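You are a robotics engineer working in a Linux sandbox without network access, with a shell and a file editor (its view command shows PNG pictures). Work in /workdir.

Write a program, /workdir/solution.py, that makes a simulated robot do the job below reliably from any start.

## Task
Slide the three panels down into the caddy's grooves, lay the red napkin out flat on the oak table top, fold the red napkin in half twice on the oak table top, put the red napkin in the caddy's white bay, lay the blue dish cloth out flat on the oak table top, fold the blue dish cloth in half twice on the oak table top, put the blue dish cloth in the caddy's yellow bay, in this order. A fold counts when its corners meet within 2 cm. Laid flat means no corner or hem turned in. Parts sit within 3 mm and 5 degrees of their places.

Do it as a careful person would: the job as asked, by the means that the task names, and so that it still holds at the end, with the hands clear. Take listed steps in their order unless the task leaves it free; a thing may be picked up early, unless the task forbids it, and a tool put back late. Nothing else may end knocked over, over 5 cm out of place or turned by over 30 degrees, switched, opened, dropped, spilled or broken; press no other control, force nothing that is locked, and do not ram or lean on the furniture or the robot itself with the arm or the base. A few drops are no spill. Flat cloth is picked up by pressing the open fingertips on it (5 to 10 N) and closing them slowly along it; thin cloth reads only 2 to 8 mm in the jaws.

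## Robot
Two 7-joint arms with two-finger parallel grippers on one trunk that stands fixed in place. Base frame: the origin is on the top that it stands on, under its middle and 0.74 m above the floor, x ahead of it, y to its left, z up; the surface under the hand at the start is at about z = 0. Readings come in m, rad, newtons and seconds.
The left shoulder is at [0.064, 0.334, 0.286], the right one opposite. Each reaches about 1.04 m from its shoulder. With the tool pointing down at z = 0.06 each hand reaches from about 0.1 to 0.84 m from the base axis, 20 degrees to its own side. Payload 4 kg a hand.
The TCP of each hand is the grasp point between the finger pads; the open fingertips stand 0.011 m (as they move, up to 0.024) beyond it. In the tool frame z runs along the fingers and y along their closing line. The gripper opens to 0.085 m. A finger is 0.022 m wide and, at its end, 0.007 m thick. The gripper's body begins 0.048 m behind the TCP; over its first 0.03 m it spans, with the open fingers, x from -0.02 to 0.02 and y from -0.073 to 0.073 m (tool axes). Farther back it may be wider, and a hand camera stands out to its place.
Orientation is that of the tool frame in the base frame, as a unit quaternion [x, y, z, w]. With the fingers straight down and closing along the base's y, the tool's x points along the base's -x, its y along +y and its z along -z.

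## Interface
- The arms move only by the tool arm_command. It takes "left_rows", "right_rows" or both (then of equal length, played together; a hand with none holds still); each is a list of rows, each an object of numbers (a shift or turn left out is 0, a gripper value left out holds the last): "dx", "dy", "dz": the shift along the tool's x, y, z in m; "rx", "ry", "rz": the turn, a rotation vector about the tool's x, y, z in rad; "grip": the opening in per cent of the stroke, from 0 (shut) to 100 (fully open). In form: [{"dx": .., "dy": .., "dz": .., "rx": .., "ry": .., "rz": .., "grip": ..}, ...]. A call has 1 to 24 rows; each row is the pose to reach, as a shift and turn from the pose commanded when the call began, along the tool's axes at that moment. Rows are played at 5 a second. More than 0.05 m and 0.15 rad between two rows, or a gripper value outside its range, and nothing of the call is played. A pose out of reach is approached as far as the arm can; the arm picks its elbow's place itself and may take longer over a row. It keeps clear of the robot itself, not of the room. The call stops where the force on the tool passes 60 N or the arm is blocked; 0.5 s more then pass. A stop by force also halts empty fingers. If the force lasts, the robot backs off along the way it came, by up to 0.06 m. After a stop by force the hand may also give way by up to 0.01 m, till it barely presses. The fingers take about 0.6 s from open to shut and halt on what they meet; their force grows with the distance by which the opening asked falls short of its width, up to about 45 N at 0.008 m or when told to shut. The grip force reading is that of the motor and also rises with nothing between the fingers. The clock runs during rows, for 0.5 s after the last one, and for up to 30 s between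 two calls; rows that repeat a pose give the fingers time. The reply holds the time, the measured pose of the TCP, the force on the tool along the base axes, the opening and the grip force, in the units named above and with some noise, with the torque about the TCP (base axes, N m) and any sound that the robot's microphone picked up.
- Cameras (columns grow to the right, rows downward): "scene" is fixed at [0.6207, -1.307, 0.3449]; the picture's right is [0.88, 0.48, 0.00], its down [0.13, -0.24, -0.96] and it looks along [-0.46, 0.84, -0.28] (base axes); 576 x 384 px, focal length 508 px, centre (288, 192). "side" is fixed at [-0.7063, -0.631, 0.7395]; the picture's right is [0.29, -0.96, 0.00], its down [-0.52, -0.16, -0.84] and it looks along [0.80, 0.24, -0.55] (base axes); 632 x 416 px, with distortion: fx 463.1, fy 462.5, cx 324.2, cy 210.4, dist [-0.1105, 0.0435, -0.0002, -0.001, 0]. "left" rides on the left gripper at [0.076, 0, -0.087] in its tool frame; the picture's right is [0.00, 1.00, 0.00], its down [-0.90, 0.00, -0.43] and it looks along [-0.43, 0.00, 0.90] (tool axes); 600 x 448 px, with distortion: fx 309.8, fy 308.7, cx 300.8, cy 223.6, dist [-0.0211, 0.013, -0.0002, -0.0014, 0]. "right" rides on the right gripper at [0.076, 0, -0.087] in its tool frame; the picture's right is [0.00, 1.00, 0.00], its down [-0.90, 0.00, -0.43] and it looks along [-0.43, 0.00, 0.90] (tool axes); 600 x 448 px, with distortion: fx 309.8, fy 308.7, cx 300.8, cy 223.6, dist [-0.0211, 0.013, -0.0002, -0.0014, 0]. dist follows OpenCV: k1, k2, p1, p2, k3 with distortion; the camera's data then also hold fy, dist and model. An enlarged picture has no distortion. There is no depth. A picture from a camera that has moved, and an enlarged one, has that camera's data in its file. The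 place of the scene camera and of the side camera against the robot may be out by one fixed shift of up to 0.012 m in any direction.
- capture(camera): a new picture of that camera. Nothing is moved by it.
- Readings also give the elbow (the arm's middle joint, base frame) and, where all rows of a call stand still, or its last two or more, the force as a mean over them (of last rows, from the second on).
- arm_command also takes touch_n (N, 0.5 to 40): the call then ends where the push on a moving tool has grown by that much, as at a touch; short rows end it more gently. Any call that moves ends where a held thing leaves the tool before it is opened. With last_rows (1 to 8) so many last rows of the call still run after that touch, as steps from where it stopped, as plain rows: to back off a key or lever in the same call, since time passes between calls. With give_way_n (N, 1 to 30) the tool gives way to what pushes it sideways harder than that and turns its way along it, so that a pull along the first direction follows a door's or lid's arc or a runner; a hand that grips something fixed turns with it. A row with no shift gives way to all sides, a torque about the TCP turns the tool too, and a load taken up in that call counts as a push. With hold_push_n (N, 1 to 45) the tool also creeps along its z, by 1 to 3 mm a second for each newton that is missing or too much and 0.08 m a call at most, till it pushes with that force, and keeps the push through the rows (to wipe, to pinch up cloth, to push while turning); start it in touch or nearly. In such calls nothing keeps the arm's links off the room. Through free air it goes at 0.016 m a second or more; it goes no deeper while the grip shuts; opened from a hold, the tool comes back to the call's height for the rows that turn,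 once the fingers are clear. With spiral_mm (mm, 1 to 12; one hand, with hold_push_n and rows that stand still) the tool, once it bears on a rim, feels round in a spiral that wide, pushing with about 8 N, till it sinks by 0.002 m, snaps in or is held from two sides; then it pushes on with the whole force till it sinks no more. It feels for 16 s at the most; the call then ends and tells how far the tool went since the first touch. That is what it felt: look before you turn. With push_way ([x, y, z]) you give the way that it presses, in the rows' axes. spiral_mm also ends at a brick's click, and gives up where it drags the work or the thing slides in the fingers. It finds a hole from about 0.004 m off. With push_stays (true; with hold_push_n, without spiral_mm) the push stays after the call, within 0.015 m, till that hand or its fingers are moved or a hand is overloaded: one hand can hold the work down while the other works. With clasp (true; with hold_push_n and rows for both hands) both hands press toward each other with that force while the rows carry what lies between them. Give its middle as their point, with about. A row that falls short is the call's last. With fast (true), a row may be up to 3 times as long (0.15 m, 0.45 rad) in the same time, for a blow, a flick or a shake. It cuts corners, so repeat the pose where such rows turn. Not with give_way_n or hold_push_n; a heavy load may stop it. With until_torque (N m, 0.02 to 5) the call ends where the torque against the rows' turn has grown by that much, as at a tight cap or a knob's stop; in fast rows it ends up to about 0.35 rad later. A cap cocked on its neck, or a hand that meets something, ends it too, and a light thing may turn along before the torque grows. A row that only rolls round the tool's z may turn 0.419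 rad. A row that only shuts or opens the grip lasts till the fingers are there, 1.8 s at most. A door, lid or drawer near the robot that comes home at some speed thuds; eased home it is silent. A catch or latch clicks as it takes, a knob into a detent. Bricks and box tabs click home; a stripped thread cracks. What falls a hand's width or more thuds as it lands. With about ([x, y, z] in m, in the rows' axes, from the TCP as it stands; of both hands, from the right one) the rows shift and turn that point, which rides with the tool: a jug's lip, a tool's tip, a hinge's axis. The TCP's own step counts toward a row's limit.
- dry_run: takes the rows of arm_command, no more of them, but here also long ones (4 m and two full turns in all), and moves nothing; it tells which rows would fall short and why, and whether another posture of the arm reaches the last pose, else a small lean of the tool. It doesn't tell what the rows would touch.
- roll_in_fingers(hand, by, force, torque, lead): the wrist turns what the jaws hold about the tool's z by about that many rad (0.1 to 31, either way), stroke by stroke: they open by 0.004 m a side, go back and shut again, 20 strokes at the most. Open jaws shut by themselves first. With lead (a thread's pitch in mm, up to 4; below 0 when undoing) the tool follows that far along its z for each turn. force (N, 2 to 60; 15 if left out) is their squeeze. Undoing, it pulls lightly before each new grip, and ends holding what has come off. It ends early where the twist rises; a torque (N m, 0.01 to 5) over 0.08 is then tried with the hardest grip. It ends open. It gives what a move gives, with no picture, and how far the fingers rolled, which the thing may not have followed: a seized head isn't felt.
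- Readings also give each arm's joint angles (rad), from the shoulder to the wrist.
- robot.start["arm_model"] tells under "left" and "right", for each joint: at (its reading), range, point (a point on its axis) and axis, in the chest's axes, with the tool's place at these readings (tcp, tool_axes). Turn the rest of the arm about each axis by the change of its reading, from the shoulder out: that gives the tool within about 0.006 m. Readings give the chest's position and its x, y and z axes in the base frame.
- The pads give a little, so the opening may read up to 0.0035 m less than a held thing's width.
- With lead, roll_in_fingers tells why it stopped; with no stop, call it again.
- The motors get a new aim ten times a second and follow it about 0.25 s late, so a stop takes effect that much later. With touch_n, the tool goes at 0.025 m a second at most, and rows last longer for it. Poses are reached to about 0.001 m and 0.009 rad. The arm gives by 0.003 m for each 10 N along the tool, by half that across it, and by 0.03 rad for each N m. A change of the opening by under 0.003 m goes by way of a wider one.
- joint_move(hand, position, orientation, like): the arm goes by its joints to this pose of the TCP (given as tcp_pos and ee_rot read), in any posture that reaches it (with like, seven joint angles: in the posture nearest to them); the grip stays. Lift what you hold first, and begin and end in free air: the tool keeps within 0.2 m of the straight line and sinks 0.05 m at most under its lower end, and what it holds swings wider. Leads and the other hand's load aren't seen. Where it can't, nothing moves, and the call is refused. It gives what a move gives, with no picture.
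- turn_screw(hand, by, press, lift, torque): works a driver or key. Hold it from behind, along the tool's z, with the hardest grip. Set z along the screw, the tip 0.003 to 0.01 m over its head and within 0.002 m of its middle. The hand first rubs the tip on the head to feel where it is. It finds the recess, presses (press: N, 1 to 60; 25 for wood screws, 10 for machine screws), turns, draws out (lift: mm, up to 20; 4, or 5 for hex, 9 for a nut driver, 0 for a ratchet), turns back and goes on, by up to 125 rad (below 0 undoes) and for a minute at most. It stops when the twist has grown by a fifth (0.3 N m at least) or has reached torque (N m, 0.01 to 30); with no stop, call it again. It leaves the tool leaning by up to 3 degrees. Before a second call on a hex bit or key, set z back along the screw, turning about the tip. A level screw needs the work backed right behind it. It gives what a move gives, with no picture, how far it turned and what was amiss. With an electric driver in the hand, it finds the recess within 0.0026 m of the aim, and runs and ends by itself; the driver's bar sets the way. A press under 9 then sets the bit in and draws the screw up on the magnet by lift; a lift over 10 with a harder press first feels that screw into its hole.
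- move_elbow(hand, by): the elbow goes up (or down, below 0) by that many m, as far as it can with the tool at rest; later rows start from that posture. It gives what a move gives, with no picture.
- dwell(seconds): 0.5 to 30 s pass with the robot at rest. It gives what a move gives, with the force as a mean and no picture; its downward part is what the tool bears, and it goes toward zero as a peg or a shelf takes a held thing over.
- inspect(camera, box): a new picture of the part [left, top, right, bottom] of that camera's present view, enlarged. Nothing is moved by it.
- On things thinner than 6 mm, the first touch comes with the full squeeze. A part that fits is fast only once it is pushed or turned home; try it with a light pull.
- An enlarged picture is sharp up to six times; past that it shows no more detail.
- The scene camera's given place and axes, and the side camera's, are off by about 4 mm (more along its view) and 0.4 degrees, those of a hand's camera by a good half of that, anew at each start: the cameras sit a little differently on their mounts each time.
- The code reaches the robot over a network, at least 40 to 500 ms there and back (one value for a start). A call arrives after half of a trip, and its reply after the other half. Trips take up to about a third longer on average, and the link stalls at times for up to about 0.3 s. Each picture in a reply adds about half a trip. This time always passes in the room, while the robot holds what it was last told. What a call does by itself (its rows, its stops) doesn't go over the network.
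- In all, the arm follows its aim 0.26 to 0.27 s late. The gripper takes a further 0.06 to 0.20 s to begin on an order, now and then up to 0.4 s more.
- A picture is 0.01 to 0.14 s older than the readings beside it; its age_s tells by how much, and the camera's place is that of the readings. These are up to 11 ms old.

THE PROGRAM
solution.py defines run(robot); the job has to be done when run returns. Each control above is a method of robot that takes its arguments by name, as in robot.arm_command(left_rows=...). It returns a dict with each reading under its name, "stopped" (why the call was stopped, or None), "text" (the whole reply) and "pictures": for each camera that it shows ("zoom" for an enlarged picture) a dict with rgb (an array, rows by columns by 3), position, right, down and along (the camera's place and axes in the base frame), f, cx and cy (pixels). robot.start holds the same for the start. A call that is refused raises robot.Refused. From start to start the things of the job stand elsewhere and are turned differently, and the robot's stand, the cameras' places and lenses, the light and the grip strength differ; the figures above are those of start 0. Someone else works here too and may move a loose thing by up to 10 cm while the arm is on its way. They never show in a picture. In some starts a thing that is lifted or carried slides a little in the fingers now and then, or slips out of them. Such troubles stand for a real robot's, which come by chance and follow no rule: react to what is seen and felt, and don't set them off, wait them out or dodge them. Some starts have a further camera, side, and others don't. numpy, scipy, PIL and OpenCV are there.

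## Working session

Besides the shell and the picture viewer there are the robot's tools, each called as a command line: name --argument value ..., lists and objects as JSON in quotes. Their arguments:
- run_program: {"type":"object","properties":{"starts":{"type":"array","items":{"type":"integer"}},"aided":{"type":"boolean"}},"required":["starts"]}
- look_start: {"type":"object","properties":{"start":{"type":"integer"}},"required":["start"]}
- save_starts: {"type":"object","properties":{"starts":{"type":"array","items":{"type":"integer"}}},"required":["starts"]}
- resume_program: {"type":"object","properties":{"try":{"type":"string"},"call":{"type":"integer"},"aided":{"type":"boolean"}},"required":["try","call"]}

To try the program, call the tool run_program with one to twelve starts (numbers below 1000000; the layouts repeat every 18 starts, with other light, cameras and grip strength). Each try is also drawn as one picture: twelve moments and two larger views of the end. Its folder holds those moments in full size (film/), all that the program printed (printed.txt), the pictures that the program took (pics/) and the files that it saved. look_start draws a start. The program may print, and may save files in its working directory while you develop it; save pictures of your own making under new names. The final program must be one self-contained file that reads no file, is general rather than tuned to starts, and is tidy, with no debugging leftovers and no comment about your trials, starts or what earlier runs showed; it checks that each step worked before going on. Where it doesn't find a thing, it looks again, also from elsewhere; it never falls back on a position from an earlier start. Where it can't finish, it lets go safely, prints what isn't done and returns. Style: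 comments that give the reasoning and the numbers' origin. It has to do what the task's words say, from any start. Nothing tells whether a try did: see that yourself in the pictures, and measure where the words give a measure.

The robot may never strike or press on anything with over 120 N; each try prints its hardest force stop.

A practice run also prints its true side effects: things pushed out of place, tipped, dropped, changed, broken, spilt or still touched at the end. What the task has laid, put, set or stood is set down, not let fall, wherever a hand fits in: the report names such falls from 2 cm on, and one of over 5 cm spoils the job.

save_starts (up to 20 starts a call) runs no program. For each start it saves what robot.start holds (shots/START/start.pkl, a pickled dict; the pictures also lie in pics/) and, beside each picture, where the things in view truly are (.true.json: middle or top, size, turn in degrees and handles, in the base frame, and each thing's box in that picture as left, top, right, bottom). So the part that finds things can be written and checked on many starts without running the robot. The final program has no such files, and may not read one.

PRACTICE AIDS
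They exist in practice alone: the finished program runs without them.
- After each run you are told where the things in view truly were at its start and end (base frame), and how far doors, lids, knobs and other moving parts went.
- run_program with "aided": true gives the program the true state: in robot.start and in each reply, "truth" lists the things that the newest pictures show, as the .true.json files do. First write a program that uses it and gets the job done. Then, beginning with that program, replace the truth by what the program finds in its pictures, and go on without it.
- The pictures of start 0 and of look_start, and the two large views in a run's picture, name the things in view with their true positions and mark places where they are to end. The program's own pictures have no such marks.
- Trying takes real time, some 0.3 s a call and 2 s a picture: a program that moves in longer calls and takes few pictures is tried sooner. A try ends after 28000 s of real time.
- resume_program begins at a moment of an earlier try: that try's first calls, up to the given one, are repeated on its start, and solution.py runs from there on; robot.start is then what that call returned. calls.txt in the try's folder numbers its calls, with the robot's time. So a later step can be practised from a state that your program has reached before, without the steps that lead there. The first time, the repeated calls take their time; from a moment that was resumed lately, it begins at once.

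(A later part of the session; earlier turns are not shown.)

```bash
cd /workdir && cat src/d_panels.py dev/exp13.py dev/hooks.py dev/build.py
```

```text
# ---------------------------------------------------------------------------------------------
# Panels. Only the right hand reaches the caddy.
# ---------------------------------------------------------------------------------------------

GRIP_HEIGHT = TALL - 0.012       # TCP above a held panel's foot: the whole pad lies on it
PASS = 0.028                     # opening that passes over a panel and between its neighbours
OVERVIEWS = ((0.17, -0.66), (0.2, -0.8), (0.3, -0.5), (0.45, -0.7), (0.4, -0.2), (0.4, 0.1))
CLEAR_SPOT = np.array([0.42, -0.12])      # free oak, where a panel is set down to be taken anew


def gripper_points(gap):
    """Points on fingers, knuckles and camera housing (tool frame), at that opening."""
    tip, half = finger_length(gap), gap / 2
    slabs = [(0.011, half, half + 0.007, tip), (0.011, half, half + 0.009, tip - 0.015), (0.011, half, half + 0.016, tip - 0.033),
             (0.02, half, half + 0.03, -0.04), (0.02, 0.0, 0.073, -0.055)]
    points = [[x, side * y, z] for wide, inner, outer, z in slabs for side in (-1, 1)
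              for x in np.linspace(-wide, wide, 5) for y in np.linspace(inner, outer, 4)]
    return np.array(points + [[x, y, -0.06] for x in (0.05, 0.08, 0.11) for y in (-0.03, 0, 0.03)])


class PanelJob:
    """Slides the three panels into the caddy's grooves."""

    def __init__(self, arms):
        self.arms, self.caddy, self.stand = arms, None, None
        self.filled, self.standing = set(), []

    def look(self, xy, height=0.5, yaw=np.pi / 2):
        picture = self.arms.look_down('right', xy, height, yaw)
        show(picture, 'look', True)  #DEV
        return picture

    def find_caddy(self):
        """Finds the caddy. Views half a turn apart also tell how the hand camera sits on its mount."""
        for xy in OVERVIEWS:
            pictures = [self.look(xy, 0.6)]
            caddy = Caddy.find(pictures[0], xy)
            if caddy is not None:
                pictures += [self.look(caddy.xy, 0.5, yaw) for yaw in (1.45 * np.pi, 0.5 * np.pi)]
                error = caddy.fit(pictures, calibrate=True)
                if caddy.match > 0.5:
                    self.caddy = caddy
                    self.arms.camera_error['right'] = self.arms.camera_error.get('right', 0) + error
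                    return
        raise GiveUp('the caddy is not to be seen')

    def look_at_caddy(self, along=0.0):
        picture = self.look(self.caddy.groove(along))
        self.caddy.fit([picture])
        if self.caddy.match < 0.5:
            self.find_caddy()
            picture = self.look(self.caddy.groove(along))
        return picture

    def in_groove(self, index):
        return Panel(self.caddy.groove(index), self.caddy.yaw + np.pi / 2, FLOOR)

    def is_seated(self, index):
        """Seen at a slant, a panel's top stands out against oak or floor; 3 mm too high, it misses by a pixel or two."""
        picture = self.look_at_caddy(0.65 * np.sign(self.caddy.along[0]) * (index == 0))
        share = self.in_groove(index).edge_points(picture, 2)[3]
        say('seated?', index, share)  #DEV
        return share > 0.55

    def known(self):
        return [self.in_groove(index) for index in self.filled] + self.standing

    def known_green(self):
        return self.caddy.solids()[:-1] + [solid for panel in self.known() for solid in panel.solids()]

    def standing_at(self, picture, xy, yaw):
        """The panel that stands near xy, in the stand or on the table, or None."""
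        in_stand = self.stand is None or norm(xy - CLEAR_SPOT) > 0.2
        panel = Panel(xy, yaw, STAND if in_stand else 0.0)
        panel.fit([picture])
        return panel if panel.match > 0.6 else None

    def survey(self, places):
        """Looks at these places in turn till a panel is found. Returns a standing one, or the patch of a fallen one."""
        for xy in places:
            picture = self.look(xy, 0.5 if xy is places[0] else 0.6)
            shown = [panel for panel in self.standing if norm(panel.xy - xy) < 0.15]
            self.standing = [panel for panel in self.standing if panel not in shown]
            self.standing += filter(None, (self.standing_at(picture, panel.xy, panel.yaw) for panel in shown))
            for middle, length, width, _ in green_patches(picture, xy, self.known_green(), STAND + 0.045):
                if 0.17 < norm(length) < 0.23 and width < 0.045:
                    self.standing += filter(None, [self.standing_at(picture, middle, heading(length))])
            if self.stand is None and len(self.standing) == 3:
                self.stand = Stand(np.mean([panel.xy for panel in self.standing], 0), self.standing[0].yaw)
            patches = green_patches(picture, xy, self.known_green(), 0.02)
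            say('survey', f3(xy), len(self.standing), [round(p[3] * 1e4, 1) for p in patches])  #DEV
            if patches and patches[0][3] > 0.0008:
                return patches[0]
            if self.standing and (len(self.standing) + len(self.filled) >= 3 or xy is places[-1]):
                return None
        raise GiveUp('no panel is to be seen')

    def holds(self, hand, width):
        return abs(self.arms.width(hand) - width + 0.001) < 0.004      # the pads give a little

    def take(self, panel, lean):
        """Grips a standing panel at the middle of its top and draws it up."""
        yaw = np.pi + wrap(panel.yaw, np.pi)

        def grip(rise, gap=None):
            return Pose(at(panel.xy, panel.foot + GRIP_HEIGHT + rise), yaw, -lean * direction(yaw), gap)
        self.arms.travel({'right': grip(0.055, PASS)})
        self.arms.move({'right': grip(0.055)})
        before = panel.xy.copy()
        panel.fit([self.arms.picture('right')])
        if panel.match < 0.6 or norm(panel.xy - before) > 0.008:
            raise Trouble('the panel is not where it was')
        yaw = np.pi + wrap(panel.yaw, np.pi)
        if self.arms.move({'right': [grip(0.04), grip(0)]}, step=0.01, touch_n=5):
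            raise Trouble('the fingers met something')
        self.arms.move({'right': [grip(0, gap) for gap in (0.02, 0.012, 0, 0)]})
        if not self.holds('right', THICK):
            raise Trouble('the grip missed the panel')
        self.standing.remove(panel)
        self.arms.move({'right': grip(0.03)}, step=0.015)

    def slide_in(self, index, lean):
        """One end first, as there is about 0.5 mm of play and a push on one end turns the panel in the pads.

        The end under the camera goes in 8 mm lower and 5 mm short of its groove's back. Drawn up to
        that back, it brings the other end over its groove. The loose caddy yields by what is left."""
        arms = self.arms
        yaw = np.pi / 2 + wrap(self.caddy.yaw, np.pi)
        out, tilt = -direction(yaw), 0.04
        corner = self.caddy.groove(index) + (LONG / 2 - 0.005) * out

        def pose(z, aside=0.0, swing=0.0, tilt=tilt):
            """With the leading corner at height z, and the other end swung round it."""
            u = turned(out, swing / LONG)
            return Pose(at(corner + aside * perp(out) - (LONG / 2 - GRIP_HEIGHT * tilt) * u, z + GRIP_HEIGHT + LONG / 2 * tilt),
                        yaw + swing / LONG, (lean + tilt) * u)

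        def height():
            return arms.pose('right').p[2] - pose(0).p[2]

        def lower(z):
            return arms.move({'right': pose(z)}, step=0.004, touch_n=2.5)

        sweep = np.array([0.25, 0.5, 0.75, 1, 1, 0.65, 0.35, 0, -0.25, -0.5, -0.75, -1, -1, -0.5, 0, 0])
        arms.travel({'right': pose(RIM + 0.03)})
        dev_carry(self)  #DEV
        arms.move({'right': pose(RIM + 0.03)})
        if self.caddy.edge_points(arms.picture('right'), 4)[3] < 0.4:
            raise Trouble('the caddy is not where it was')
        rim = None      # the height at which the second end rests on the rim
        for attempt in range(9):
            if not lower((RIM - 0.016 if rim is None else rim - 0.007)):
                break
            arms.bear('right', [arms.pose('right')] * 4, 2.5)
            z, twist = height(), np.array(arms.reading['right_ft_torque'][:2]) @ perp(out)
            say('slide', attempt, 'z %.1f T %.2f' % (1e3 * (z - RIM), twist))  #DEV
            if twist < -0.08:       # the leading end bears: feel sideways for its groove
                arms.bear('right', [pose(z, aside=(0.002 + 0.0003 * attempt) * s) for s in sweep], 2.5)
            elif twist > 0.06 or z < RIM - 0.008:
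                if rim is not None:
                    arms.bear('right', [pose(z, swing=(0.002 + 0.0003 * attempt) * s) for s in sweep], 2.5)
                    if height() < rim - 0.004:
                        break
                rim, z = z if rim is None else rim, z + 0.001
                arms.move({'right': pose(z)})
                start, corner = arms.pose('right').p[:2], corner + 0.011 * out
                arms.move({'right': pose(z)}, step=0.0012, touch_n=2)
                corner = corner + ((arms.pose('right').p[:2] - start) @ out - 0.011) * out
                say('  drawn %.1f' % (1e3 * (arms.pose('right').p[:2] - start) @ out))  #DEV
        else:
            raise Trouble('the panel does not enter')
        arms.move({'right': [pose(height(), tilt=0), pose(FLOOR - 0.005, tilt=0)]}, step=0.004, touch_n=10)
        true_panel(arms, 'seat')  #DEV
        self.release('right', PASS)

    def release(self, hand, gap):
        now = self.arms.pose(hand)
        half_way = (gap + self.arms.width(hand)) / 2
        self.arms.move({hand: [now.but(gap=half_way), now.but(gap=gap), now, now.but(p=now.p - 0.05 * now.R[:, 2])]}, step=0.025)

    def set_down(self, hand, pose, gap):
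        """Takes what the hand holds to that pose, lowers it till it bears and lets go."""
        self.arms.travel({hand: pose.but(z=0.13), OTHER[hand]: PARKED[OTHER[hand]]})
        self.arms.move({hand: pose.but(z=0.022)}, step=0.005, touch_n=8)
        self.release(hand, gap)

    def grips_on_fallen(self, middle, axes):
        """Grips (cost, pose, width, kind) on a panel that lies anyhow: over its foot and top edge, or on its faces."""
        along, normal, up = axes.T
        around = [self.caddy] + self.known() + [self.stand] * (self.stand is not None)
        grips = []
        for closing, width, down, reach in ((up, TALL, normal, THICK / 2), (normal, THICK, up, TALL / 2)):
            down, gap = -down * np.sign(down[2]), min(width + 0.018, STROKE)
            points = gripper_points(gap)
            for x in (0, 0.02, -0.02, 0.034, -0.034, 0.05, -0.05, 0.065, -0.065):
                cut = max(0.0, abs(x) - 0.05) * 0.43       # what the top's slope takes off the height there
                for pitch in (0.0, 0.3, -0.3):
                    for depth in (0.024, 0.016, 0.011, 0.0075) if width == TALL else (0.035, 0.027, 0.02):
                        for side in (1, -1):
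                            z = np.cos(pitch) * down + np.sin(pitch) * along
                            R = np.stack([np.cross(side * closing, z), side * closing, z], 1)
                            tips = middle + x * along - cut / 2 * up + (depth - reach) * down
                            pose = Pose.from_axes(tips - finger_length(gap) * z, R, gap)
                            pose = pose.but(yaw=yaw_range('right', pose)[0] + (pose.yaw - yaw_range('right', pose)[0]) % (2 * np.pi))
                            if z[2] > -0.6 or not all(reachable('right', p) for p in (pose, pose.but(z=CRUISE))):
                                continue
                            body = pose.p + points @ R.T
                            sunk = max(0.0, (np.max([thing.height(body[:, :2]) for thing in around], 0) - body[:, 2]).max())
                            # Top edge at the tool's -y and gripped off its middle, it can be handed over at once.
                            ready = width == TALL and side < 0 and pitch == 0 and abs(x) == 0.034 and abs(normal[2]) > 0.995
                            cost = 300 * sunk + 10 * abs(x) + abs(pitch) + z[2] - 10 * depth - ready
                            grips.append((cost, pose, width - cut, x if ready else None))
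        return grips

    def rescue(self, patch):
        """Picks up a panel that has fallen or jammed, and gets it a step nearer to standing on clear oak."""
        xy, length = patch[:2]
        pictures = [self.look(xy + shift, 0.45) for shift in (-0.11 * X - 0.03 * Y, 0.11 * X - 0.03 * Y, 0.1 * Y)]
        middle, axes, share = fit_fallen(pictures, self.known_green(), xy, heading(length))
        grips = self.grips_on_fallen(middle, axes)
        dev_fallen(self, pictures, middle, axes, share, grips)  #DEV
        if not grips:
            raise Trouble('the fallen panel is out of reach')
        _, pose, width, offset = min(grips, key=lambda grip: grip[0] + 0.3 * np.random.random())
        back = -pose.R[:, 2]
        self.arms.travel({'right': pose.but(p=pose.p + 0.06 * back)})
        self.arms.move({'right': [pose.but(p=pose.p + 0.02 * back), pose.but(p=pose.p - 0.002 * back)]}, step=0.006, touch_n=5)
        now = self.arms.pose('right')
        now = now.but(p=now.p + 0.001 * back)
        self.arms.move({'right': [now.but(p=now.p + (finger_length(max(gap, width)) - finger_length(pose.gap)) * back, gap=gap)
                                  for gap in (pose.gap - 0.006, pose.gap - 0.012, width, width - 0.015, width - 0.015) if gap > -1]})
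        state(self.arms, 'rescue grip')  #DEV
        if self.arms.width('right') < width - 0.012 or self.arms.width('right') < 0.004:
            raise Trouble('the grip missed the panel')
        self.arms.move({'right': self.arms.pose('right').but(rise=0.04)}, step=0.01)
        if offset is not None:
            return self.hand_over(pose.R.T @ (middle - now.p))
        # Laid flat with its top edge to the left it is ready for that grip; one held upright just stands.
        held = pose.R.T @ axes
        if width > 0.03:
            face = np.sign(axes[2, 1])
            lying = Pose.from_axes(at(CLEAR_SPOT, 0), np.array([[-face, 0, 0], [0, 0, 1], [0, face, 0]]) @ held.T)
            self.set_down('right', lying.but(yaw=np.pi + wrap(lying.yaw - np.pi, np.pi)), STROKE)
        else:
            self.set_down('right', Pose(at(CLEAR_SPOT, 0), np.pi, UPRIGHT if axes[2, 2] > 0 else 0.5 * Y), 0.06)

    def hand_over(self, middle):
        """The right hand turns a panel that it holds by its edges upright; the left takes it and stands it up."""
        upright = Pose(at(CLEAR_SPOT + 0.09 * Y, 0.15), np.pi, -np.pi / 2 * Y)
        self.arms.travel({'right': upright.but(z=CRUISE, lean=UPRIGHT), 'left': PARKED['left']})
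        self.arms.move({'right': upright})
        p, R = self.arms.frame('right')
        spot = p + R @ (middle + [0.018 * np.sign(middle[0]), 0, 0])      # 52 mm from the right hand's finger
        grip = Pose(at(spot, spot[2] - TALL / 2 + GRIP_HEIGHT), np.pi if spot[0] > p[0] else 0.1 + 0 * np.pi, gap=0.035)
        grip = grip.but(yaw=np.pi)
        self.arms.move({'left': [grip.but(shift=0.12 * Y, rise=0.08), grip.but(rise=0.06)]})
        self.arms.move({'left': grip}, step=0.01, touch_n=5)
        self.arms.move({'left': [self.arms.pose('left').but(gap=gap) for gap in (0.025, 0.015, 0, 0)]})
        state(self.arms, 'handed')  #DEV
        if not self.holds('left', THICK):
            raise Trouble('the left hand missed the panel')
        self.release('right', STROKE)
        self.arms.move({'right': [upright.but(shift=-0.12 * Y), PARKED['right'].but(z=0.2, yaw=np.pi)]})
        self.set_down('left', Pose(at(CLEAR_SPOT + 0.06 * Y, 0), np.pi), 0.05)

    def free_hands(self):
        """After trouble: what a hand still holds is set down on clear oak."""
        for hand in HANDS:
            pose = self.arms.pose(hand)
            if 0.004 < self.arms.width(hand) < 0.075 and self.arms.reading[hand + '_grip_force'] > 5:
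                self.arms.move({hand: pose.but(rise=0.04)}, step=0.01)
                self.set_down(hand, Pose(at(CLEAR_SPOT, 0), np.pi), min(self.arms.width(hand) + 0.04, STROKE))

    def run(self):
        self.find_caddy()
        places = [np.array(OVERVIEWS[1])]
        for _ in range(16):
            try:
                self.free_hands()
                if self.standing:
                    places = [np.mean([panel.xy for panel in self.standing], 0)] + places
                patch = self.survey(places + [np.array(xy) for xy in OVERVIEWS])
                places = []
                if patch is not None:
                    self.rescue(patch)
                    places = [CLEAR_SPOT]
                    continue
                index = min({-1, 0, 1} - self.filled, key=lambda index: self.caddy.groove(index)[0])
                yaw = np.pi / 2 + wrap(self.caddy.yaw, np.pi)
                # Close to its own base the arm needs the wrist tipped outward, in the panel's plane.
                lean = next((lean for lean in np.arange(0, 0.6, 0.05)
                             if reachable('right', Pose(at(self.caddy.groove(index), 0.06), yaw, -lean * direction(yaw)))), 0.0)
                self.take(min(self.standing, key=lambda panel: (panel.foot, norm(panel.xy - self.caddy.xy))), lean)
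                self.slide_in(index, lean)
                if self.is_seated(index):
                    self.filled.add(index)
                else:
                    places = [self.caddy.groove(index)]
                if len(self.filled) == 3:
                    return
            except Trouble as trouble:
                say('TROUBLE', trouble); state(self.arms, 'grip force %s' % self.arms.reading['right_grip_force'])  #DEV
                places = [self.arms.pose('right').p[:2], CLEAR_SPOT]
                self.free_hands()
                self.look_at_caddy()
        raise GiveUp('%d of the panels are in their grooves' % len(self.filled))

def run(robot):
    a = Arms(robot); job = PanelJob(a); k = start_id(robot); rng = np.random.default_rng(k + SEED); left = [2]
    take = job.take
    def take2(panel, lean):
        take(panel, lean)
        if left[0] and panel.foot > 0 and rng.random() < 0.75:
            left[0] -= 1; index = min({-1, 0, 1} - job.filled, key=lambda i: job.caddy.groove(i)[0]); yaw = np.pi / 2 + wrap(job.caddy.yaw, np.pi)
            p = a.pose('right'); up = p.but(z=CRUISE); over = Pose(at(job.caddy.groove(index), CRUISE), yaw, -lean * direction(yaw)); f = rng.random() * 1.4 - 0.2
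            way = [p.toward(up, 0.5 + rng.random() / 2)] if f < 0 else [up, up.toward(over, min(f, 1))] + [over.but(z=0.13)] * int(f > 1)
            say('DROP f=%.2f' % f); a.move({'right': way + [way[-1].but(gap=0.02)] * 3}); raise Trouble('dropped')
    job.take = take2
    try: job.run()
    except GiveUp as g: print('GIVEUP', g)
    print('filled', len(job.filled))
SEED = 0

import time, pickle, traceback
LOG = open('log.txt', 'w'); DEV = dict(n=0, k=0, t0=time.time(), truth=None, clock=0)
def f3(v): return np.round(np.asarray(v, float), 3).tolist()
def say(*a): print('#%d t=%.0f' % (DEV['n'], DEV['clock']), *a, file=LOG, flush=True)
def dev_call(arms, control, r):
    DEV['n'] += 1; DEV['clock'] = arms.reading['clock']
    if r.get('truth'): DEV['truth'] = r['truth']
    extra = [l for l in r['text'].splitlines() if not l.startswith(('clock', 'left_', 'right_', 'chest', 'left joints', 'right joints', 'taken', 'truth')) and 'as much as was asked' not in l and 'of its own' not in l and 'stops so far' not in l]
    if extra: say([e[:200] for e in extra])
def state(arms, txt=''):
    say(txt, 'real=%.0f' % (time.time() - DEV['t0']), ' | '.join('%s %s w%.4f F%s' % (h[0], f3(arms.pose(h).p), arms.width(h), np.round(arms.force(h), 1).tolist()) for h in HANDS))
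def keep(pic, name, raw=True):
    DEV['k'] += 1
    if raw:
        q = dict(pic); q['rgb'] = cv2.imencode('.png', pic['rgb'])[1]; q['truth'] = DEV['truth']
        pickle.dump(q, open('p%03d_%s.pkl' % (DEV['k'], name), 'wb'))
    return 'x%03d_%s.jpg' % (DEV['k'], name)
def show(pic, name, raw=False):
    cv2.imwrite(keep(pic, name, raw), pic['rgb'][:, :, ::-1])
def draw(cl, marks=(), txt=''):
    im = cl.view.rgb.copy(); px = lambda p: tuple(np.round(cl.view.pixel(p)).astype(int).tolist())
    if cl.area:
        for t in cl.tips(): cv2.putText(im, '%.1f' % t.quality, px(t.p - 0.012 * t.inward), 0, 0.4, (0, 255, 0), 1)
        q = cl.quad()
        if q is not None:
            for c, m in zip(q.corners, q.missing):
                cv2.circle(im, px(c), 2, (255, 255, 0), -1); cv2.putText(im, '%.0f' % (1000 * m), px(c + 0.03 * unit(cl.centre - c)), 0, 0.5, (255, 255, 0), 1)
            txt = ' '.join('%.0f' % (1000 * s) for s in q.sides) + ' b%.0f ' % (1000 * q.bulge) + txt
        for p, d, w in marks:
            for sgn in (1, -1):
                f = p + sgn * d * w / 2
                cv2.line(im, px(f - 0.011 * perp(d)), px(f + 0.011 * perp(d)), (0, 255, 255), 2)
    cv2.putText(im, 'A%.0f %s' % (cl.area * 1e4, txt), (5, im.shape[0] - 10), 0, 0.7, (255, 255, 255), 2)
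    cv2.imwrite(cl.name, im[:, :, ::-1])
def start_id(robot):
    T = [(0.3864, -0.5839), (0.3881, -0.4924), (0.4156, -0.6272), (0.4261, -0.46), (0.4894, -0.5042), (0.4327, -0.4873), (0.4948, -0.5669), (0.4672, -0.5176), (0.4114, -0.6301), (0.4568, -0.5859), (0.4342, -0.589), (0.4111, -0.4734), (0.4644, -0.5921), (0.4607, -0.6277), (0.4963, -0.5318), (0.4828, -0.577), (0.3738, -0.4907), (0.4478, -0.5532)]
    return int(np.argmin(np.linalg.norm(np.array(T) - robot.start['right_tcp_pos'][:2], axis=1)))
def peek(arms, P3, half, name, cam='scene'):
    pic = arms.robot.start['pictures'].get(cam)
    if cam in HANDS:
        p, R = arms.frame(cam)
        pic = dict(position=p + R @ CAMERA, right=R @ [0, 1, 0], down=R @ [-0.903, 0, -0.43], along=R @ [-0.43, 0, 0.903], f=309.8, cx=300.8, cy=223.6, rgb=np.zeros((448, 600)))
    u, v = project(pic, P3); r = pic['f'] * half / norm(np.asarray(P3) - pic['position']); H, Wd = pic['rgb'].shape[:2]
    box = [np.clip(u - r, 0, Wd - 20), np.clip(v - 0.75 * r, 0, H - 20), np.clip(u + r, 20, Wd), np.clip(v + 0.75 * r, 20, H)]
    z = arms.picture(cam, box)
    if cam in HANDS: z = dict(rgb=z['rgb'][::-1, ::-1])
    show(z, name)
def true_panel(arms, tag, xy=None):
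    arms.call('capture', camera='scene'); p, R = arms.frame('right'); p = p if xy is None else at(xy, 0.04)
    T = [t for t in DEV['truth'] or [] if t['name'] == 'caddy panel']; C = [t for t in DEV['truth'] or [] if t['name'] == 'linen caddy']
    if not T: return say(tag, 'no truth')
    t = min(T, key=lambda t: norm(np.array(t['centre']) - p)); u = direction(arms.pose('right').yaw); d = np.array(t['centre']) - p
    say('TRUE', tag, 'along %.1f across %.1f dz %.1f' % (1e3 * d[:2] @ u, 1e3 * d[:2] @ perp(u), 1e3 * d[2]), t['yaw'], t['tilt'], t['foot_top_z'], C and (C[0]['centre'][:2], C[0]['yaw']))
def dev_carry(job): pass
def dev_fallen(job, pictures, middle, axes, share, grips):
    ims = []; g = min(grips, key=lambda g: g[0]) if grips else None
    for pic in pictures:
        im = pic['rgb'].copy(); C = project(pic, middle + PANEL_CORNERS @ axes.T)
        cv2.polylines(im, [cv2.convexHull(C.astype(np.int32))], True, (255, 0, 255), 1)
        if g is not None:
            for u in project(pic, g[1].p + gripper_points(g[1].gap)[:40] @ g[1].R.T): cv2.circle(im, tuple(u.astype(int).tolist()), 1, (0, 255, 255), -1)
        ims.append(im)
    show(dict(rgb=np.hstack(ims)), 'fallen')
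    T = [t for t in DEV['truth'] or [] if t['name'] == 'caddy panel']; t = min(T, key=lambda t: norm(t['centre'] - middle), default=None)
    say('FALLEN', f3(middle), 'normal', np.round(axes[:, 1], 2), 'up', np.round(axes[:, 2], 2), 'share %.2f' % share, 'cost', g and (round(g[0], 2), g[2], g[3]), 'true', t and (t['centre'], t['tilt']))
"""build.py [exp.py | final | dev] : writes solution.py"""
import sys, glob, re
mode = sys.argv[1] if len(sys.argv) > 1 else 'dev'
src = '\n\n'.join(open(f).read().rstrip('\n') + '\n' for f in sorted(glob.glob('/workdir/src/*.py')))
if mode == 'final':
    src = ''.join(l for l in src.splitlines(True) if '#DEV' not in l)
else:
    src += open('/workdir/dev/hooks.py').read()
    if mode != 'dev': src += open(mode).read()
    src += '''
_run = run
def run(robot):
    try: _run(robot)
    except Exception: say(traceback.format_exc()); print('EXC', traceback.format_exc().splitlines()[-1])
    say('END real=%.0f' % (time.time() - DEV['t0']))
'''
out = sys.argv[2] if len(sys.argv) > 2 else '/workdir/solution.py'
open(out, 'w').write(src); compile(src, 'solution', 'exec')
print(len(src.splitlines()), 'lines')
```

```bash
cd /workdir && cat src/b_see.py src/e_cloth.py
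```

```text
# ---------------------------------------------------------------------------------------------
# Pictures
# ---------------------------------------------------------------------------------------------

def project(picture, points):
    """Base-frame points to pixels, with (0, 0) at the middle of the first pixel."""
    rays = np.asarray(points, float) - picture['position']
    depth = np.maximum(rays @ picture['along'], 1e-3)
    x, y = rays @ picture['right'] / depth, rays @ picture['down'] / depth
    if picture.get('dist') is not None:
        k1, k2, p1, p2, k3 = picture['dist']
        r2 = np.minimum(x * x + y * y, 3.0)
        gain = 1 + r2 * (k1 + r2 * (k2 + r2 * k3))
        x, y = x * gain + 2 * p1 * x * y + p2 * (r2 + 2 * x * x), y * gain + p1 * (r2 + 2 * y * y) + 2 * p2 * x * y
    return np.stack([picture['cx'] + picture['f'] * x, picture['cy'] + picture.get('fy', picture['f']) * y], -1) - 0.5


def disc(radius):
    return cv2.getStructuringElement(cv2.MORPH_ELLIPSE, (2 * radius + 1, 2 * radius + 1))


def opened(mask, radius):
    return cv2.morphologyEx(mask.astype(np.uint8), cv2.MORPH_OPEN, disc(radius))


class TopView:
    """A picture redrawn as a true-to-scale map of a level plane: up is +x, left is +y."""

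    def __init__(self, picture, centre, half, z=0.002, scale=0.001):
        self.centre, self.scale, self.size = np.array(centre[:2], float), scale, int(2 * half / scale)
        rows, columns = np.mgrid[:self.size, :self.size]
        xy = self.place(np.stack([columns, rows], -1))
        uv = project(picture, np.dstack([xy, np.full(rows.shape, z)])).astype(np.float32)
        height, width = picture['rgb'].shape[:2]
        self.seen = (uv[..., 0] > 1) & (uv[..., 0] < width - 2) & (uv[..., 1] > 1) & (uv[..., 1] < height - 2)
        self.uv, self.rgb = uv, cv2.remap(picture['rgb'], uv, None, cv2.INTER_LINEAR)

    def redrawn(self, mask):
        return cv2.remap(mask.astype(np.uint8), self.uv, None, cv2.INTER_NEAREST)

    def place(self, pixel):
        return self.centre - (np.asarray(pixel, float)[..., ::-1] - (self.size - 1) / 2) * self.scale

    def pixel(self, place):
        return ((self.centre - np.asarray(place)[..., :2]) / self.scale + (self.size - 1) / 2)[..., ::-1]

    def sample(self, image, place):
        uv = np.clip(np.round(self.pixel(place)).astype(int), 0, self.size - 1)
        return image[uv[..., 1], uv[..., 0]]


def tints(rgb, oak=(0, 0, 1)):
    """log(R/G), log(G/B) and brightness. Taken against the oak's, they are free of light and colour cast."""
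    smooth = cv2.GaussianBlur(rgb.astype(np.float32), (0, 0), 0.8) + 4
    return (np.log(smooth[..., 0] / smooth[..., 1]) - oak[0], np.log(smooth[..., 1] / smooth[..., 2]) - oak[1],
            smooth.mean(2) / oak[2])


def oak_tints(rgb, seen=True):
    rg, gb, light = tints(rgb)
    oak = seen & (gb > 0.36) & (gb < 1.0) & (rg > 0.12) & (rg < 0.75)
    return [np.median(v[oak]) for v in (rg, gb, light)] if oak.sum() > 200 else [0.43, 0.6, 110]


class Tip:
    """A point of a cloth's outline. Quality, 0 to 1, tells how much it looks like a true corner."""

    def __init__(self, p, inward, quality):
        self.p, self.inward, self.quality = p, inward, quality


class Quad:
    """Four straight lines fitted to an outline, and how the outline departs from them."""

    def __init__(self, outline):
        box = cv2.boxPoints(cv2.minAreaRect((outline * 1000).astype(np.float32))).astype(float) / 1000
        box = box[np.argsort([heading(p - box.mean(0)) for p in box])]
        normals, offsets, self.bulge = [], [], 0.0
        for a, b in zip(box, np.roll(box, -1, 0)):
            u, length = unit(b - a), norm(b - a)
            along, depth = (outline - a) @ u, (outline - a) @ perp(u)
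            side = (np.abs(along / length - 0.5) < 0.35) & (depth < 0.4 * min(norm(box[1] - box[0]), norm(box[2] - box[1])))
            if side.sum() < 10:
                raise ValueError('not four-sided')
            along, depth = along[side], depth[side]
            weight = np.ones(len(along))
            for _ in range(8):      # reweighting lets a turned-in corner drop out of the fit
                slope, level = np.polyfit(along, depth, 1, w=weight)
                error = depth - level - slope * along
                weight = 1 / (1 + (error / 0.003) ** 2)
            self.bulge = max(self.bulge, np.abs(error[np.abs(along / length - 0.5) < 0.22]).max(initial=0))
            normals.append(perp(unit(u + slope * perp(u))))
            offsets.append(normals[-1] @ (a + level * perp(u)))
        self.corners = np.array([np.linalg.solve([normals[i - 1], normals[i]], [offsets[i - 1], offsets[i]]) for i in range(4)])
        self.inward = np.array([unit(normals[i - 1] + normals[i]) for i in range(4)])
        self.skew = max(abs(normals[i - 1] @ normals[i]) for i in range(4))
        # How far the cloth stops short of each corner, measured along the diagonal.
        self.missing = np.array([((outline - c) @ d).min() for c, d in zip(self.corners, self.inward)])
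        self.edges = np.roll(self.corners, -1, 0) - self.corners
        self.sides = np.linalg.norm(self.edges, axis=1)
        self.centre = self.corners.mean(0)

    def axis(self, way):
        """The quad's axis nearest to `way`, with its extent along and across that axis."""
        axes = [(self.edges[i] - self.edges[i + 2]) / 2 for i in range(2)]
        along, across = sorted(axes, key=lambda a: -abs(unit(a) @ way))
        return unit(along) * np.sign(along @ way), norm(along), norm(across)


class Cloth:
    """The red or the blue cloth, with its white stripes, as it lies in a top view. Area 0: not seen."""

    def __init__(self, view, colour):
        self.view, self.area = view, 0.0
        rg, gb, light = tints(view.rgb, oak_tints(view.rgb, view.seen))
        dyed = ((rg - gb > 0.45) & (rg > 0.15)) if colour == 'red' else ((gb < -0.65) & (rg < -0.4))
        dyed = opened(dyed & view.seen, 1)
        # White counts only within a stripe's width (18 mm) of the dye.
        near = cv2.dilate(opened(dyed, 2), disc(round(0.018 / view.scale))) > 0
        white = near & view.seen & (gb < -0.22) & (light > 0.45)
        both = cv2.morphologyEx((dyed | white).astype(np.uint8), cv2.MORPH_CLOSE, disc(1))
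        both = cv2.morphologyEx(both, cv2.MORPH_OPEN, np.ones((2, 2), np.uint8), anchor=(0, 0)) | dyed
        contours = cv2.findContours(both, cv2.RETR_EXTERNAL, cv2.CHAIN_APPROX_NONE)[0]
        contour = max(contours, key=cv2.contourArea, default=None)
        if contour is None or cv2.contourArea(contour) * view.scale ** 2 < 0.002:
            return
        self.mask = cv2.drawContours(np.zeros_like(both), [contour], -1, 1, -1)
        self.white = white & (dyed == 0) & (self.mask > 0)
        self.area = self.mask.sum() * view.scale ** 2
        self.depth = cv2.distanceTransform(self.mask, cv2.DIST_L2, 5) * view.scale
        self.cut_off = bool((np.pad(cv2.dilate(self.mask, disc(2)), 1, 'edge') > 0)[~np.pad(view.seen, 1)].any())
        self.points = view.place(np.argwhere(self.mask[::4, ::4])[:, ::-1] * 4)
        self.centre = self.points.mean(0)
        ring = view.place(np.vstack([contour[:, 0], contour[:1, 0]]))
        run = np.r_[0, np.cumsum(np.linalg.norm(np.diff(ring, axis=0), axis=1))]
        self.outline = np.stack([np.interp(np.arange(0, run[-1], 0.001), run, ring[:, k]) for k in range(2)], 1)
        if self.bends(8).sum() < 0:
            self.outline = self.outline[::-1]      # counter-clockwise, a point each millimetre

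    def bends(self, reach):
        """The outline's turning angle at each point, between chords of `reach` millimetres."""
        a, b = self.outline - np.roll(self.outline, reach, 0), np.roll(self.outline, -reach, 0) - self.outline
        return np.arctan2(a[:, 0] * b[:, 1] - a[:, 1] * b[:, 0], (a * b).sum(1))

    def creases(self):
        """0 to 1 for each pixel: the shading that a flap's edge, a pleat or a bunch leaves on the dye."""
        shade = np.log(cv2.GaussianBlur(self.view.rgb.max(2).astype(np.float32), (0, 0), 1.5) + 8)
        slope = np.hypot(cv2.Sobel(shade, cv2.CV_32F, 1, 0), cv2.Sobel(shade, cv2.CV_32F, 0, 1)) / 8
        plain = (self.depth > 0.005) & (cv2.dilate(self.white.astype(np.uint8), disc(5)) == 0)
        return np.clip((slope - 0.006) / 0.01, 0, 1) * plain

    def tips(self):
        """The outline's points. A true corner is a smooth right angle with the stripes along one side."""
        middle, wide = self.bends(22), self.bends(45)
        creases = self.view.sample(self.creases(), self.points)
        stripes = cv2.GaussianBlur(self.white.astype(np.float32), (0, 0), 3)
        slope = cv2.Sobel(stripes, cv2.CV_32F, 0, 1) + 1j * cv2.Sobel(stripes, cv2.CV_32F, 1, 0)
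        slope = self.view.sample(slope * (self.depth > 0.008), self.points)
        count, taken, tips = len(wide), [], []
        for i in np.argsort(-(middle + wide)):
            if middle[i] + wide[i] < 1.2 or any(abs(wrap(i - j, count)) < 45 for j in taken):
                continue
            p = self.outline[i]
            inward = unit(unit(self.outline[(i + 40) % count] - p) + unit(self.outline[i - 40] - p))
            distance = np.linalg.norm(self.points - p, axis=1)
            close = slope[distance < 0.11]
            # Fourth powers make both sides of a right angle alike: 1 if the stripes run along one of them.
            aligned = -np.real((close ** 4).sum() * np.exp(-4j * heading(inward))) / ((np.abs(close) ** 4).sum() + 1e-6)
            quality = np.exp(-((wide[i] - 1.5) / 0.6) ** 2 - creases[distance < 0.07].mean() / 0.15)
            taken.append(i)
            tips.append(Tip(p, inward, quality * (0.7 + 0.3 * aligned)))
        return tips

    def quad(self):
        """The fitted quad, or None if the cloth is nothing like a rectangle."""
        try:
            quad = Quad(self.outline)
        except (ValueError, np.linalg.LinAlgError):
            return None
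        return quad if quad.skew < 0.35 and quad.bulge < 0.03 else None
# ---------------------------------------------------------------------------------------------
# Cloth
# ---------------------------------------------------------------------------------------------

CLOTH = 0.275                    # a cloth's side


class ClothJob:
    """Lays one cloth flat, folds it twice and puts it away."""

    def __init__(self, arms, colour):
        self.arms, self.colour = arms, colour
        self.let_go_at = []
        self.dice = np.random.default_rng(0)

    def look(self, xy=WORK, name=''):
        far = abs(xy[1]) > 0.5
        hand = 'left' if xy[1] > 0.15 else 'right'
        picture = self.arms.look_down(hand, xy, 0.5 if far else 0.6, np.pi / 2 if far else np.pi)
        cloth = Cloth(TopView(picture, xy, 0.27), self.colour)
        cloth.name = keep(picture, name); draw(cloth)  #DEV
        return cloth

    def touch_down(self, poses):
        """From free air down to the table, gently for the last centimetre."""
        self.arms.move({h: [p.but(rise=0.025), p.but(rise=0.011)] for h, p in poses.items()})
        self.arms.move({h: p.but(rise=-0.012) for h, p in poses.items()}, step=0.004, touch_n=3)

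    def pinch(self, poses, press=7):
        """Presses the open fingertips on the cloth and shuts them slowly. Returns the hands that hold."""
        self.touch_down(poses)
        rows = {h + '_rows': [{'grip': 100 * p.gap / STROKE * f} for f in (1, 1, 0.8, 0.6, 0.4, 0.2, 0)]
                for h, p in poses.items()}
        self.arms.call('arm_command', **rows, hold_push_n=press)
        state(self.arms, 'pinched')  #DEV
        return [h for h in poses if self.arms.width(h) > EMPTY]

    def reach_and_pinch(self, poses, press=7):
        goals = {h: p.but(z=CRUISE) for h, p in poses.items()}
        if len(goals) == 1:
            other = OTHER[next(iter(goals))]
            goals[other] = PARKED[other].but(shift=(0, 0.1 * SIDE[other]) if other == 'left' else (0, -0.1))
        self.arms.travel(goals)
        return self.pinch(poses, press)

    def let_go(self, hands, gap=0.05):
        now = {h: self.arms.pose(h) for h in hands}
        self.arms.move({h: [p.but(gap=gap * f) for f in (0.33, 0.67, 1, 1)] + [p.but(z=max(p.p[2], CRUISE), gap=gap)]
                        for h, p in now.items()})

    def drag_out(self, cloth):
        """Lifts the cloth by its best corner and trails it across the work place, which shakes out the heap."""
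        hand = 'left' if cloth.centre[1] > WORK[1] else 'right'
        options = []
        for tip in cloth.tips():
            spot = tip.p + 0.021 * tip.inward
            score = tip.quality + 8 * cloth.view.sample(cloth.depth, tip.p + 0.06 * tip.inward) + 0.1 * self.dice.random()
            options += [(score - 0.01 * abs(yaw - np.pi), spot, yaw, tip) for yaw in yaws_for(hand, spot, tip.inward)]
        if not options:
            raise Trouble('no corner within reach')
        _, spot, yaw, tip = max(options, key=lambda option: option[0])
        draw(cloth, [(spot, tip.inward, 0.05)])  #DEV
        if not self.reach_and_pinch({hand: fingertips(spot, 0, yaw, gap=0.05)}):
            raise Trouble('the pinch missed')
        side = SIDE[hand]
        easy = np.clip(yaw, 0.4 * np.pi, 1.6 * np.pi)
        way = [Pose(at(spot, 0.1), yaw)]
        if cloth.centre[1] < -0.45:      # the whole diagonal, 0.39 m, must hang clear of the caddy
            way += [Pose([0.36, min(spot[1] + 0.08, -0.66), 0.33], easy), Pose([0.33, -0.64, 0.5], easy),
                    Pose([0.37, -0.22, 0.5], easy)]
        else:
            way += [Pose(at(WORK + side * 0.22 * Y, 0.45), easy)]
        self.arms.move({hand: way})
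        self.arms.move({hand: [Pose(at(WORK + side * 0.2 * Y, 0.4), easy), Pose(at(WORK - side * 0.18 * Y, 0.032), easy)]}, step=0.035)
        self.let_go_at = [self.arms.pose(hand).p[:2]]
        self.let_go([hand])

    def corner_pairs(self, cloth, noise):
        """Pairs of tips, best first: a hem's length apart, with all the cloth to one side of them."""
        tips, pairs = cloth.tips(), []
        for tip in tips:
            # What the fingers just held is often still bunched; what hung free has opened.
            held = any(norm(tip.p - p) < 0.06 for p in self.let_go_at)
            tip.score = 0.5 * tip.quality - 0.15 * held + noise * self.dice.random()
        for i, a in enumerate(tips):
            for b in tips[:i]:
                length = norm(a.p - b.p) / CLOTH
                aside = (cloth.points - a.p) @ perp(unit(a.p - b.p))
                astride = min((aside > 0.01).mean(), (aside < -0.01).mean())
                if 0.5 < length < 1.3:
                    pairs.append((min(length, 0.95) - 4 * max(0, length - 1.04) - 2.5 * astride + a.score + b.score, a, b))
        return [pair[1:] for pair in sorted(pairs, key=lambda pair: -pair[0])]

    @staticmethod
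    def lifting_rows(grips, way):
        """Up from two pinches to where the cloth hangs free, turning the line between the hands to y."""
        middle, half = (grips['left'].p + grips['right'].p)[:2] / 2, (grips['left'].p - grips['right'].p)[:2] / 2
        turn = wrap(np.pi / 2 - heading(half))
        start, count = WORK - way * 0.18 * X, int(max(9, abs(turn) / 0.1 + 4))
        ways = {}
        for hand, grip in grips.items():
            ranges = np.array([yaw_range(hand, Pose(at(WORK + (x, 0.12 * SIDE[hand]), 0), 0)) for x in (-0.18, 0.18)])
            yaw = np.clip(grip.yaw + turn, ranges[:, 0].max(), ranges[:, 1].min())
            ways[hand] = []
            for i in range(1, count + 1):
                done = max(0, (i - 3) / (count - 3))
                xy = middle + (start - middle) * i / count + SIDE[hand] * 0.96 * turned(half, turn * done)
                ways[hand].append(Pose(at(xy, TIP + 0.32 * min(1, i / 8)), grip.yaw + (yaw - grip.yaw) * done))
        twist = sum(abs(ways[hand][-1].yaw - grips[hand].yaw - turn) for hand in HANDS)
        return ways, abs(turn), twist

    def plan_lift(self, cloth, a, b):
        """The cheapest way to take two tips in two hands, or None."""
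        plans = []
        body = np.sign((cloth.centre - a.p) @ perp(a.p - b.p))
        for tips, way in (((a, b), body), ((b, a), -body)):
            spots = [tip.p + 0.021 * tip.inward for tip in tips]
            for left in yaws_for('left', spots[0], tips[0].inward):
                for right in yaws_for('right', spots[1], tips[1].inward):
                    grips = {'left': fingertips(spots[0], 0, left, gap=0.05), 'right': fingertips(spots[1], 0, right, gap=0.05)}
                    ways, turn, twist = self.lifting_rows(grips, way)
                    if turn > 2.1 or not all(reachable(h, pose, 0.1) for h in HANDS for pose in ways[h][2::3]):
                        continue
                    stages = [grips, {h: grips[h].but(z=CRUISE) for h in HANDS}] + [{h: ways[h][i] for h in HANDS} for i in (3, 6, -1)]
                    room = min(map(clearance, stages))
                    if room > 0.015:
                        plans.append((0.5 * turn + 2 * twist + 20 * max(0, 0.05 - room), grips, ways, way))
        return min(plans, key=lambda plan: plan[0], default=None)

    def spread(self, cloth, noise=0.0):
        """Lifts the cloth by two corners, draws the hem taut and lays it down trailing. False if no pair will do."""
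        plan = next(filter(None, (self.plan_lift(cloth, a, b) for a, b in self.corner_pairs(cloth, noise)[:4])), None)
        if plan is None:
            return False
        _, grips, ways, way = plan
        draw(cloth, [(g.p[:2], perp(direction(g.yaw)), 0.05) for g in grips.values()])  #DEV
        if len(self.reach_and_pinch(grips)) < 2:
            raise Trouble('a pinch missed')
        self.arms.move(ways, step=0.048)
        self.arms.move({h: ways[h][-1].but(xy=(ways[h][-1].p[0], WORK[1] + SIDE[h] * 0.19)) for h in HANDS}, step=0.004, touch_n=2)
        state(self.arms, 'taut')  #DEV
        now = self.arms.poses()
        half = (now['left'].p[1] - now['right'].p[1]) / 2 - 0.003
        path = ((-0.18, 0.31), (0.11, 0.035), (0.13, 0.03))      # 45 degrees down, so the cloth rolls out without slack
        self.arms.move({h: [now[h].but(xy=WORK + (way * x, SIDE[h] * half), z=z) for x, z in path] for h in HANDS}, step=0.03)
        self.let_go_at = [self.arms.pose(h).p[:2] for h in HANDS]
        self.let_go(HANDS)
        return True

    def plan_fold(self, quad, way, target):
        """Both hands on the fold line, and their path. Returns (clearance, grips, lift, lay-down) or None."""
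        u, length, breadth = quad.axis(way)
        half = breadth / 2 - 0.022
        plans = []
        for flip in (1, -1):
            grips, lifts, lays = {}, {}, {}
            for hand in HANDS:
                out, level = flip * SIDE[hand] * perp(u), flip * SIDE[hand] * perp(way)
                splay = 0.13 if half < 0.08 else 0.0       # close together, the wrists must lean apart
                spot = quad.centre + half * out
                yaws = [y for y in yaws_for(hand, spot, u, splay * out) if direction(y) @ out < 0]      # cameras outward
                if not yaws:
                    break
                yaw = yaws[0] + wrap(heading(way) - heading(u))
                grips[hand] = fingertips(spot, 0, yaws[0], splay * out, 0.05)
                start, top = target - 0.13 * way + half * level, length / 2 + 0.025
                lifts[hand] = [fingertips(spot, top, yaws[0], splay * out), fingertips(start, top, yaw, splay * level)]
                lays[hand] = [fingertips(start + x * way, z, yaw, splay * level + lean * way)
                              for x, z, lean in ((0.01, top - 0.03, 0), (0.14, 0.019, 0.5), (0.17, 0.013, 0.5))]
            else:
                stages = [grips] + [{h: (lifts[h] + lays[h])[i] for h in HANDS} for i in range(5)]
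                if all(reachable(h, stage[h]) for stage in stages for h in HANDS):
                    plans.append((min(map(clearance, stages)), grips, lifts, lays))
        return max((plan for plan in plans if plan[0] > 0.012), key=lambda plan: plan[0], default=None)

    def fold(self, cloth, way, target):
        """Lifts the cloth by its fold line, so that the halves hang even, and lays it down trailing."""
        plan = self.plan_fold(cloth.quad(), way, target)
        if plan is None:
            raise Trouble('the fold line is out of reach')
        room, grips, lifts, lays = plan
        draw(cloth, [(g.p[:2], perp(direction(g.yaw)), 0.05) for g in grips.values()], 'room %.3f' % room)  #DEV
        if len(self.reach_and_pinch(grips, 8)) < 2:
            raise Trouble('a pinch missed')
        self.arms.move(lifts, step=0.03)
        peek(self.arms, (self.arms.pose('left').p + self.arms.pose('right').p) / 2 - [0, 0, 0.09], 0.16, 'zhang')  #DEV
        self.arms.move(lays, step=0.02)
        # Opened a little, the rear finger tips the pinched ridge forward on its way out.
        self.arms.move({h: [lays[h][-1].but(gap=0.013), lays[h][-1].but(gap=0.021), lays[h][-1].but(shift=0.035 * way, rise=0.03),
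                            lays[h][-1].but(shift=0.035 * way, z=CRUISE, lean=lifts[h][-1].lean)] for h in HANDS}, step=0.02)
```

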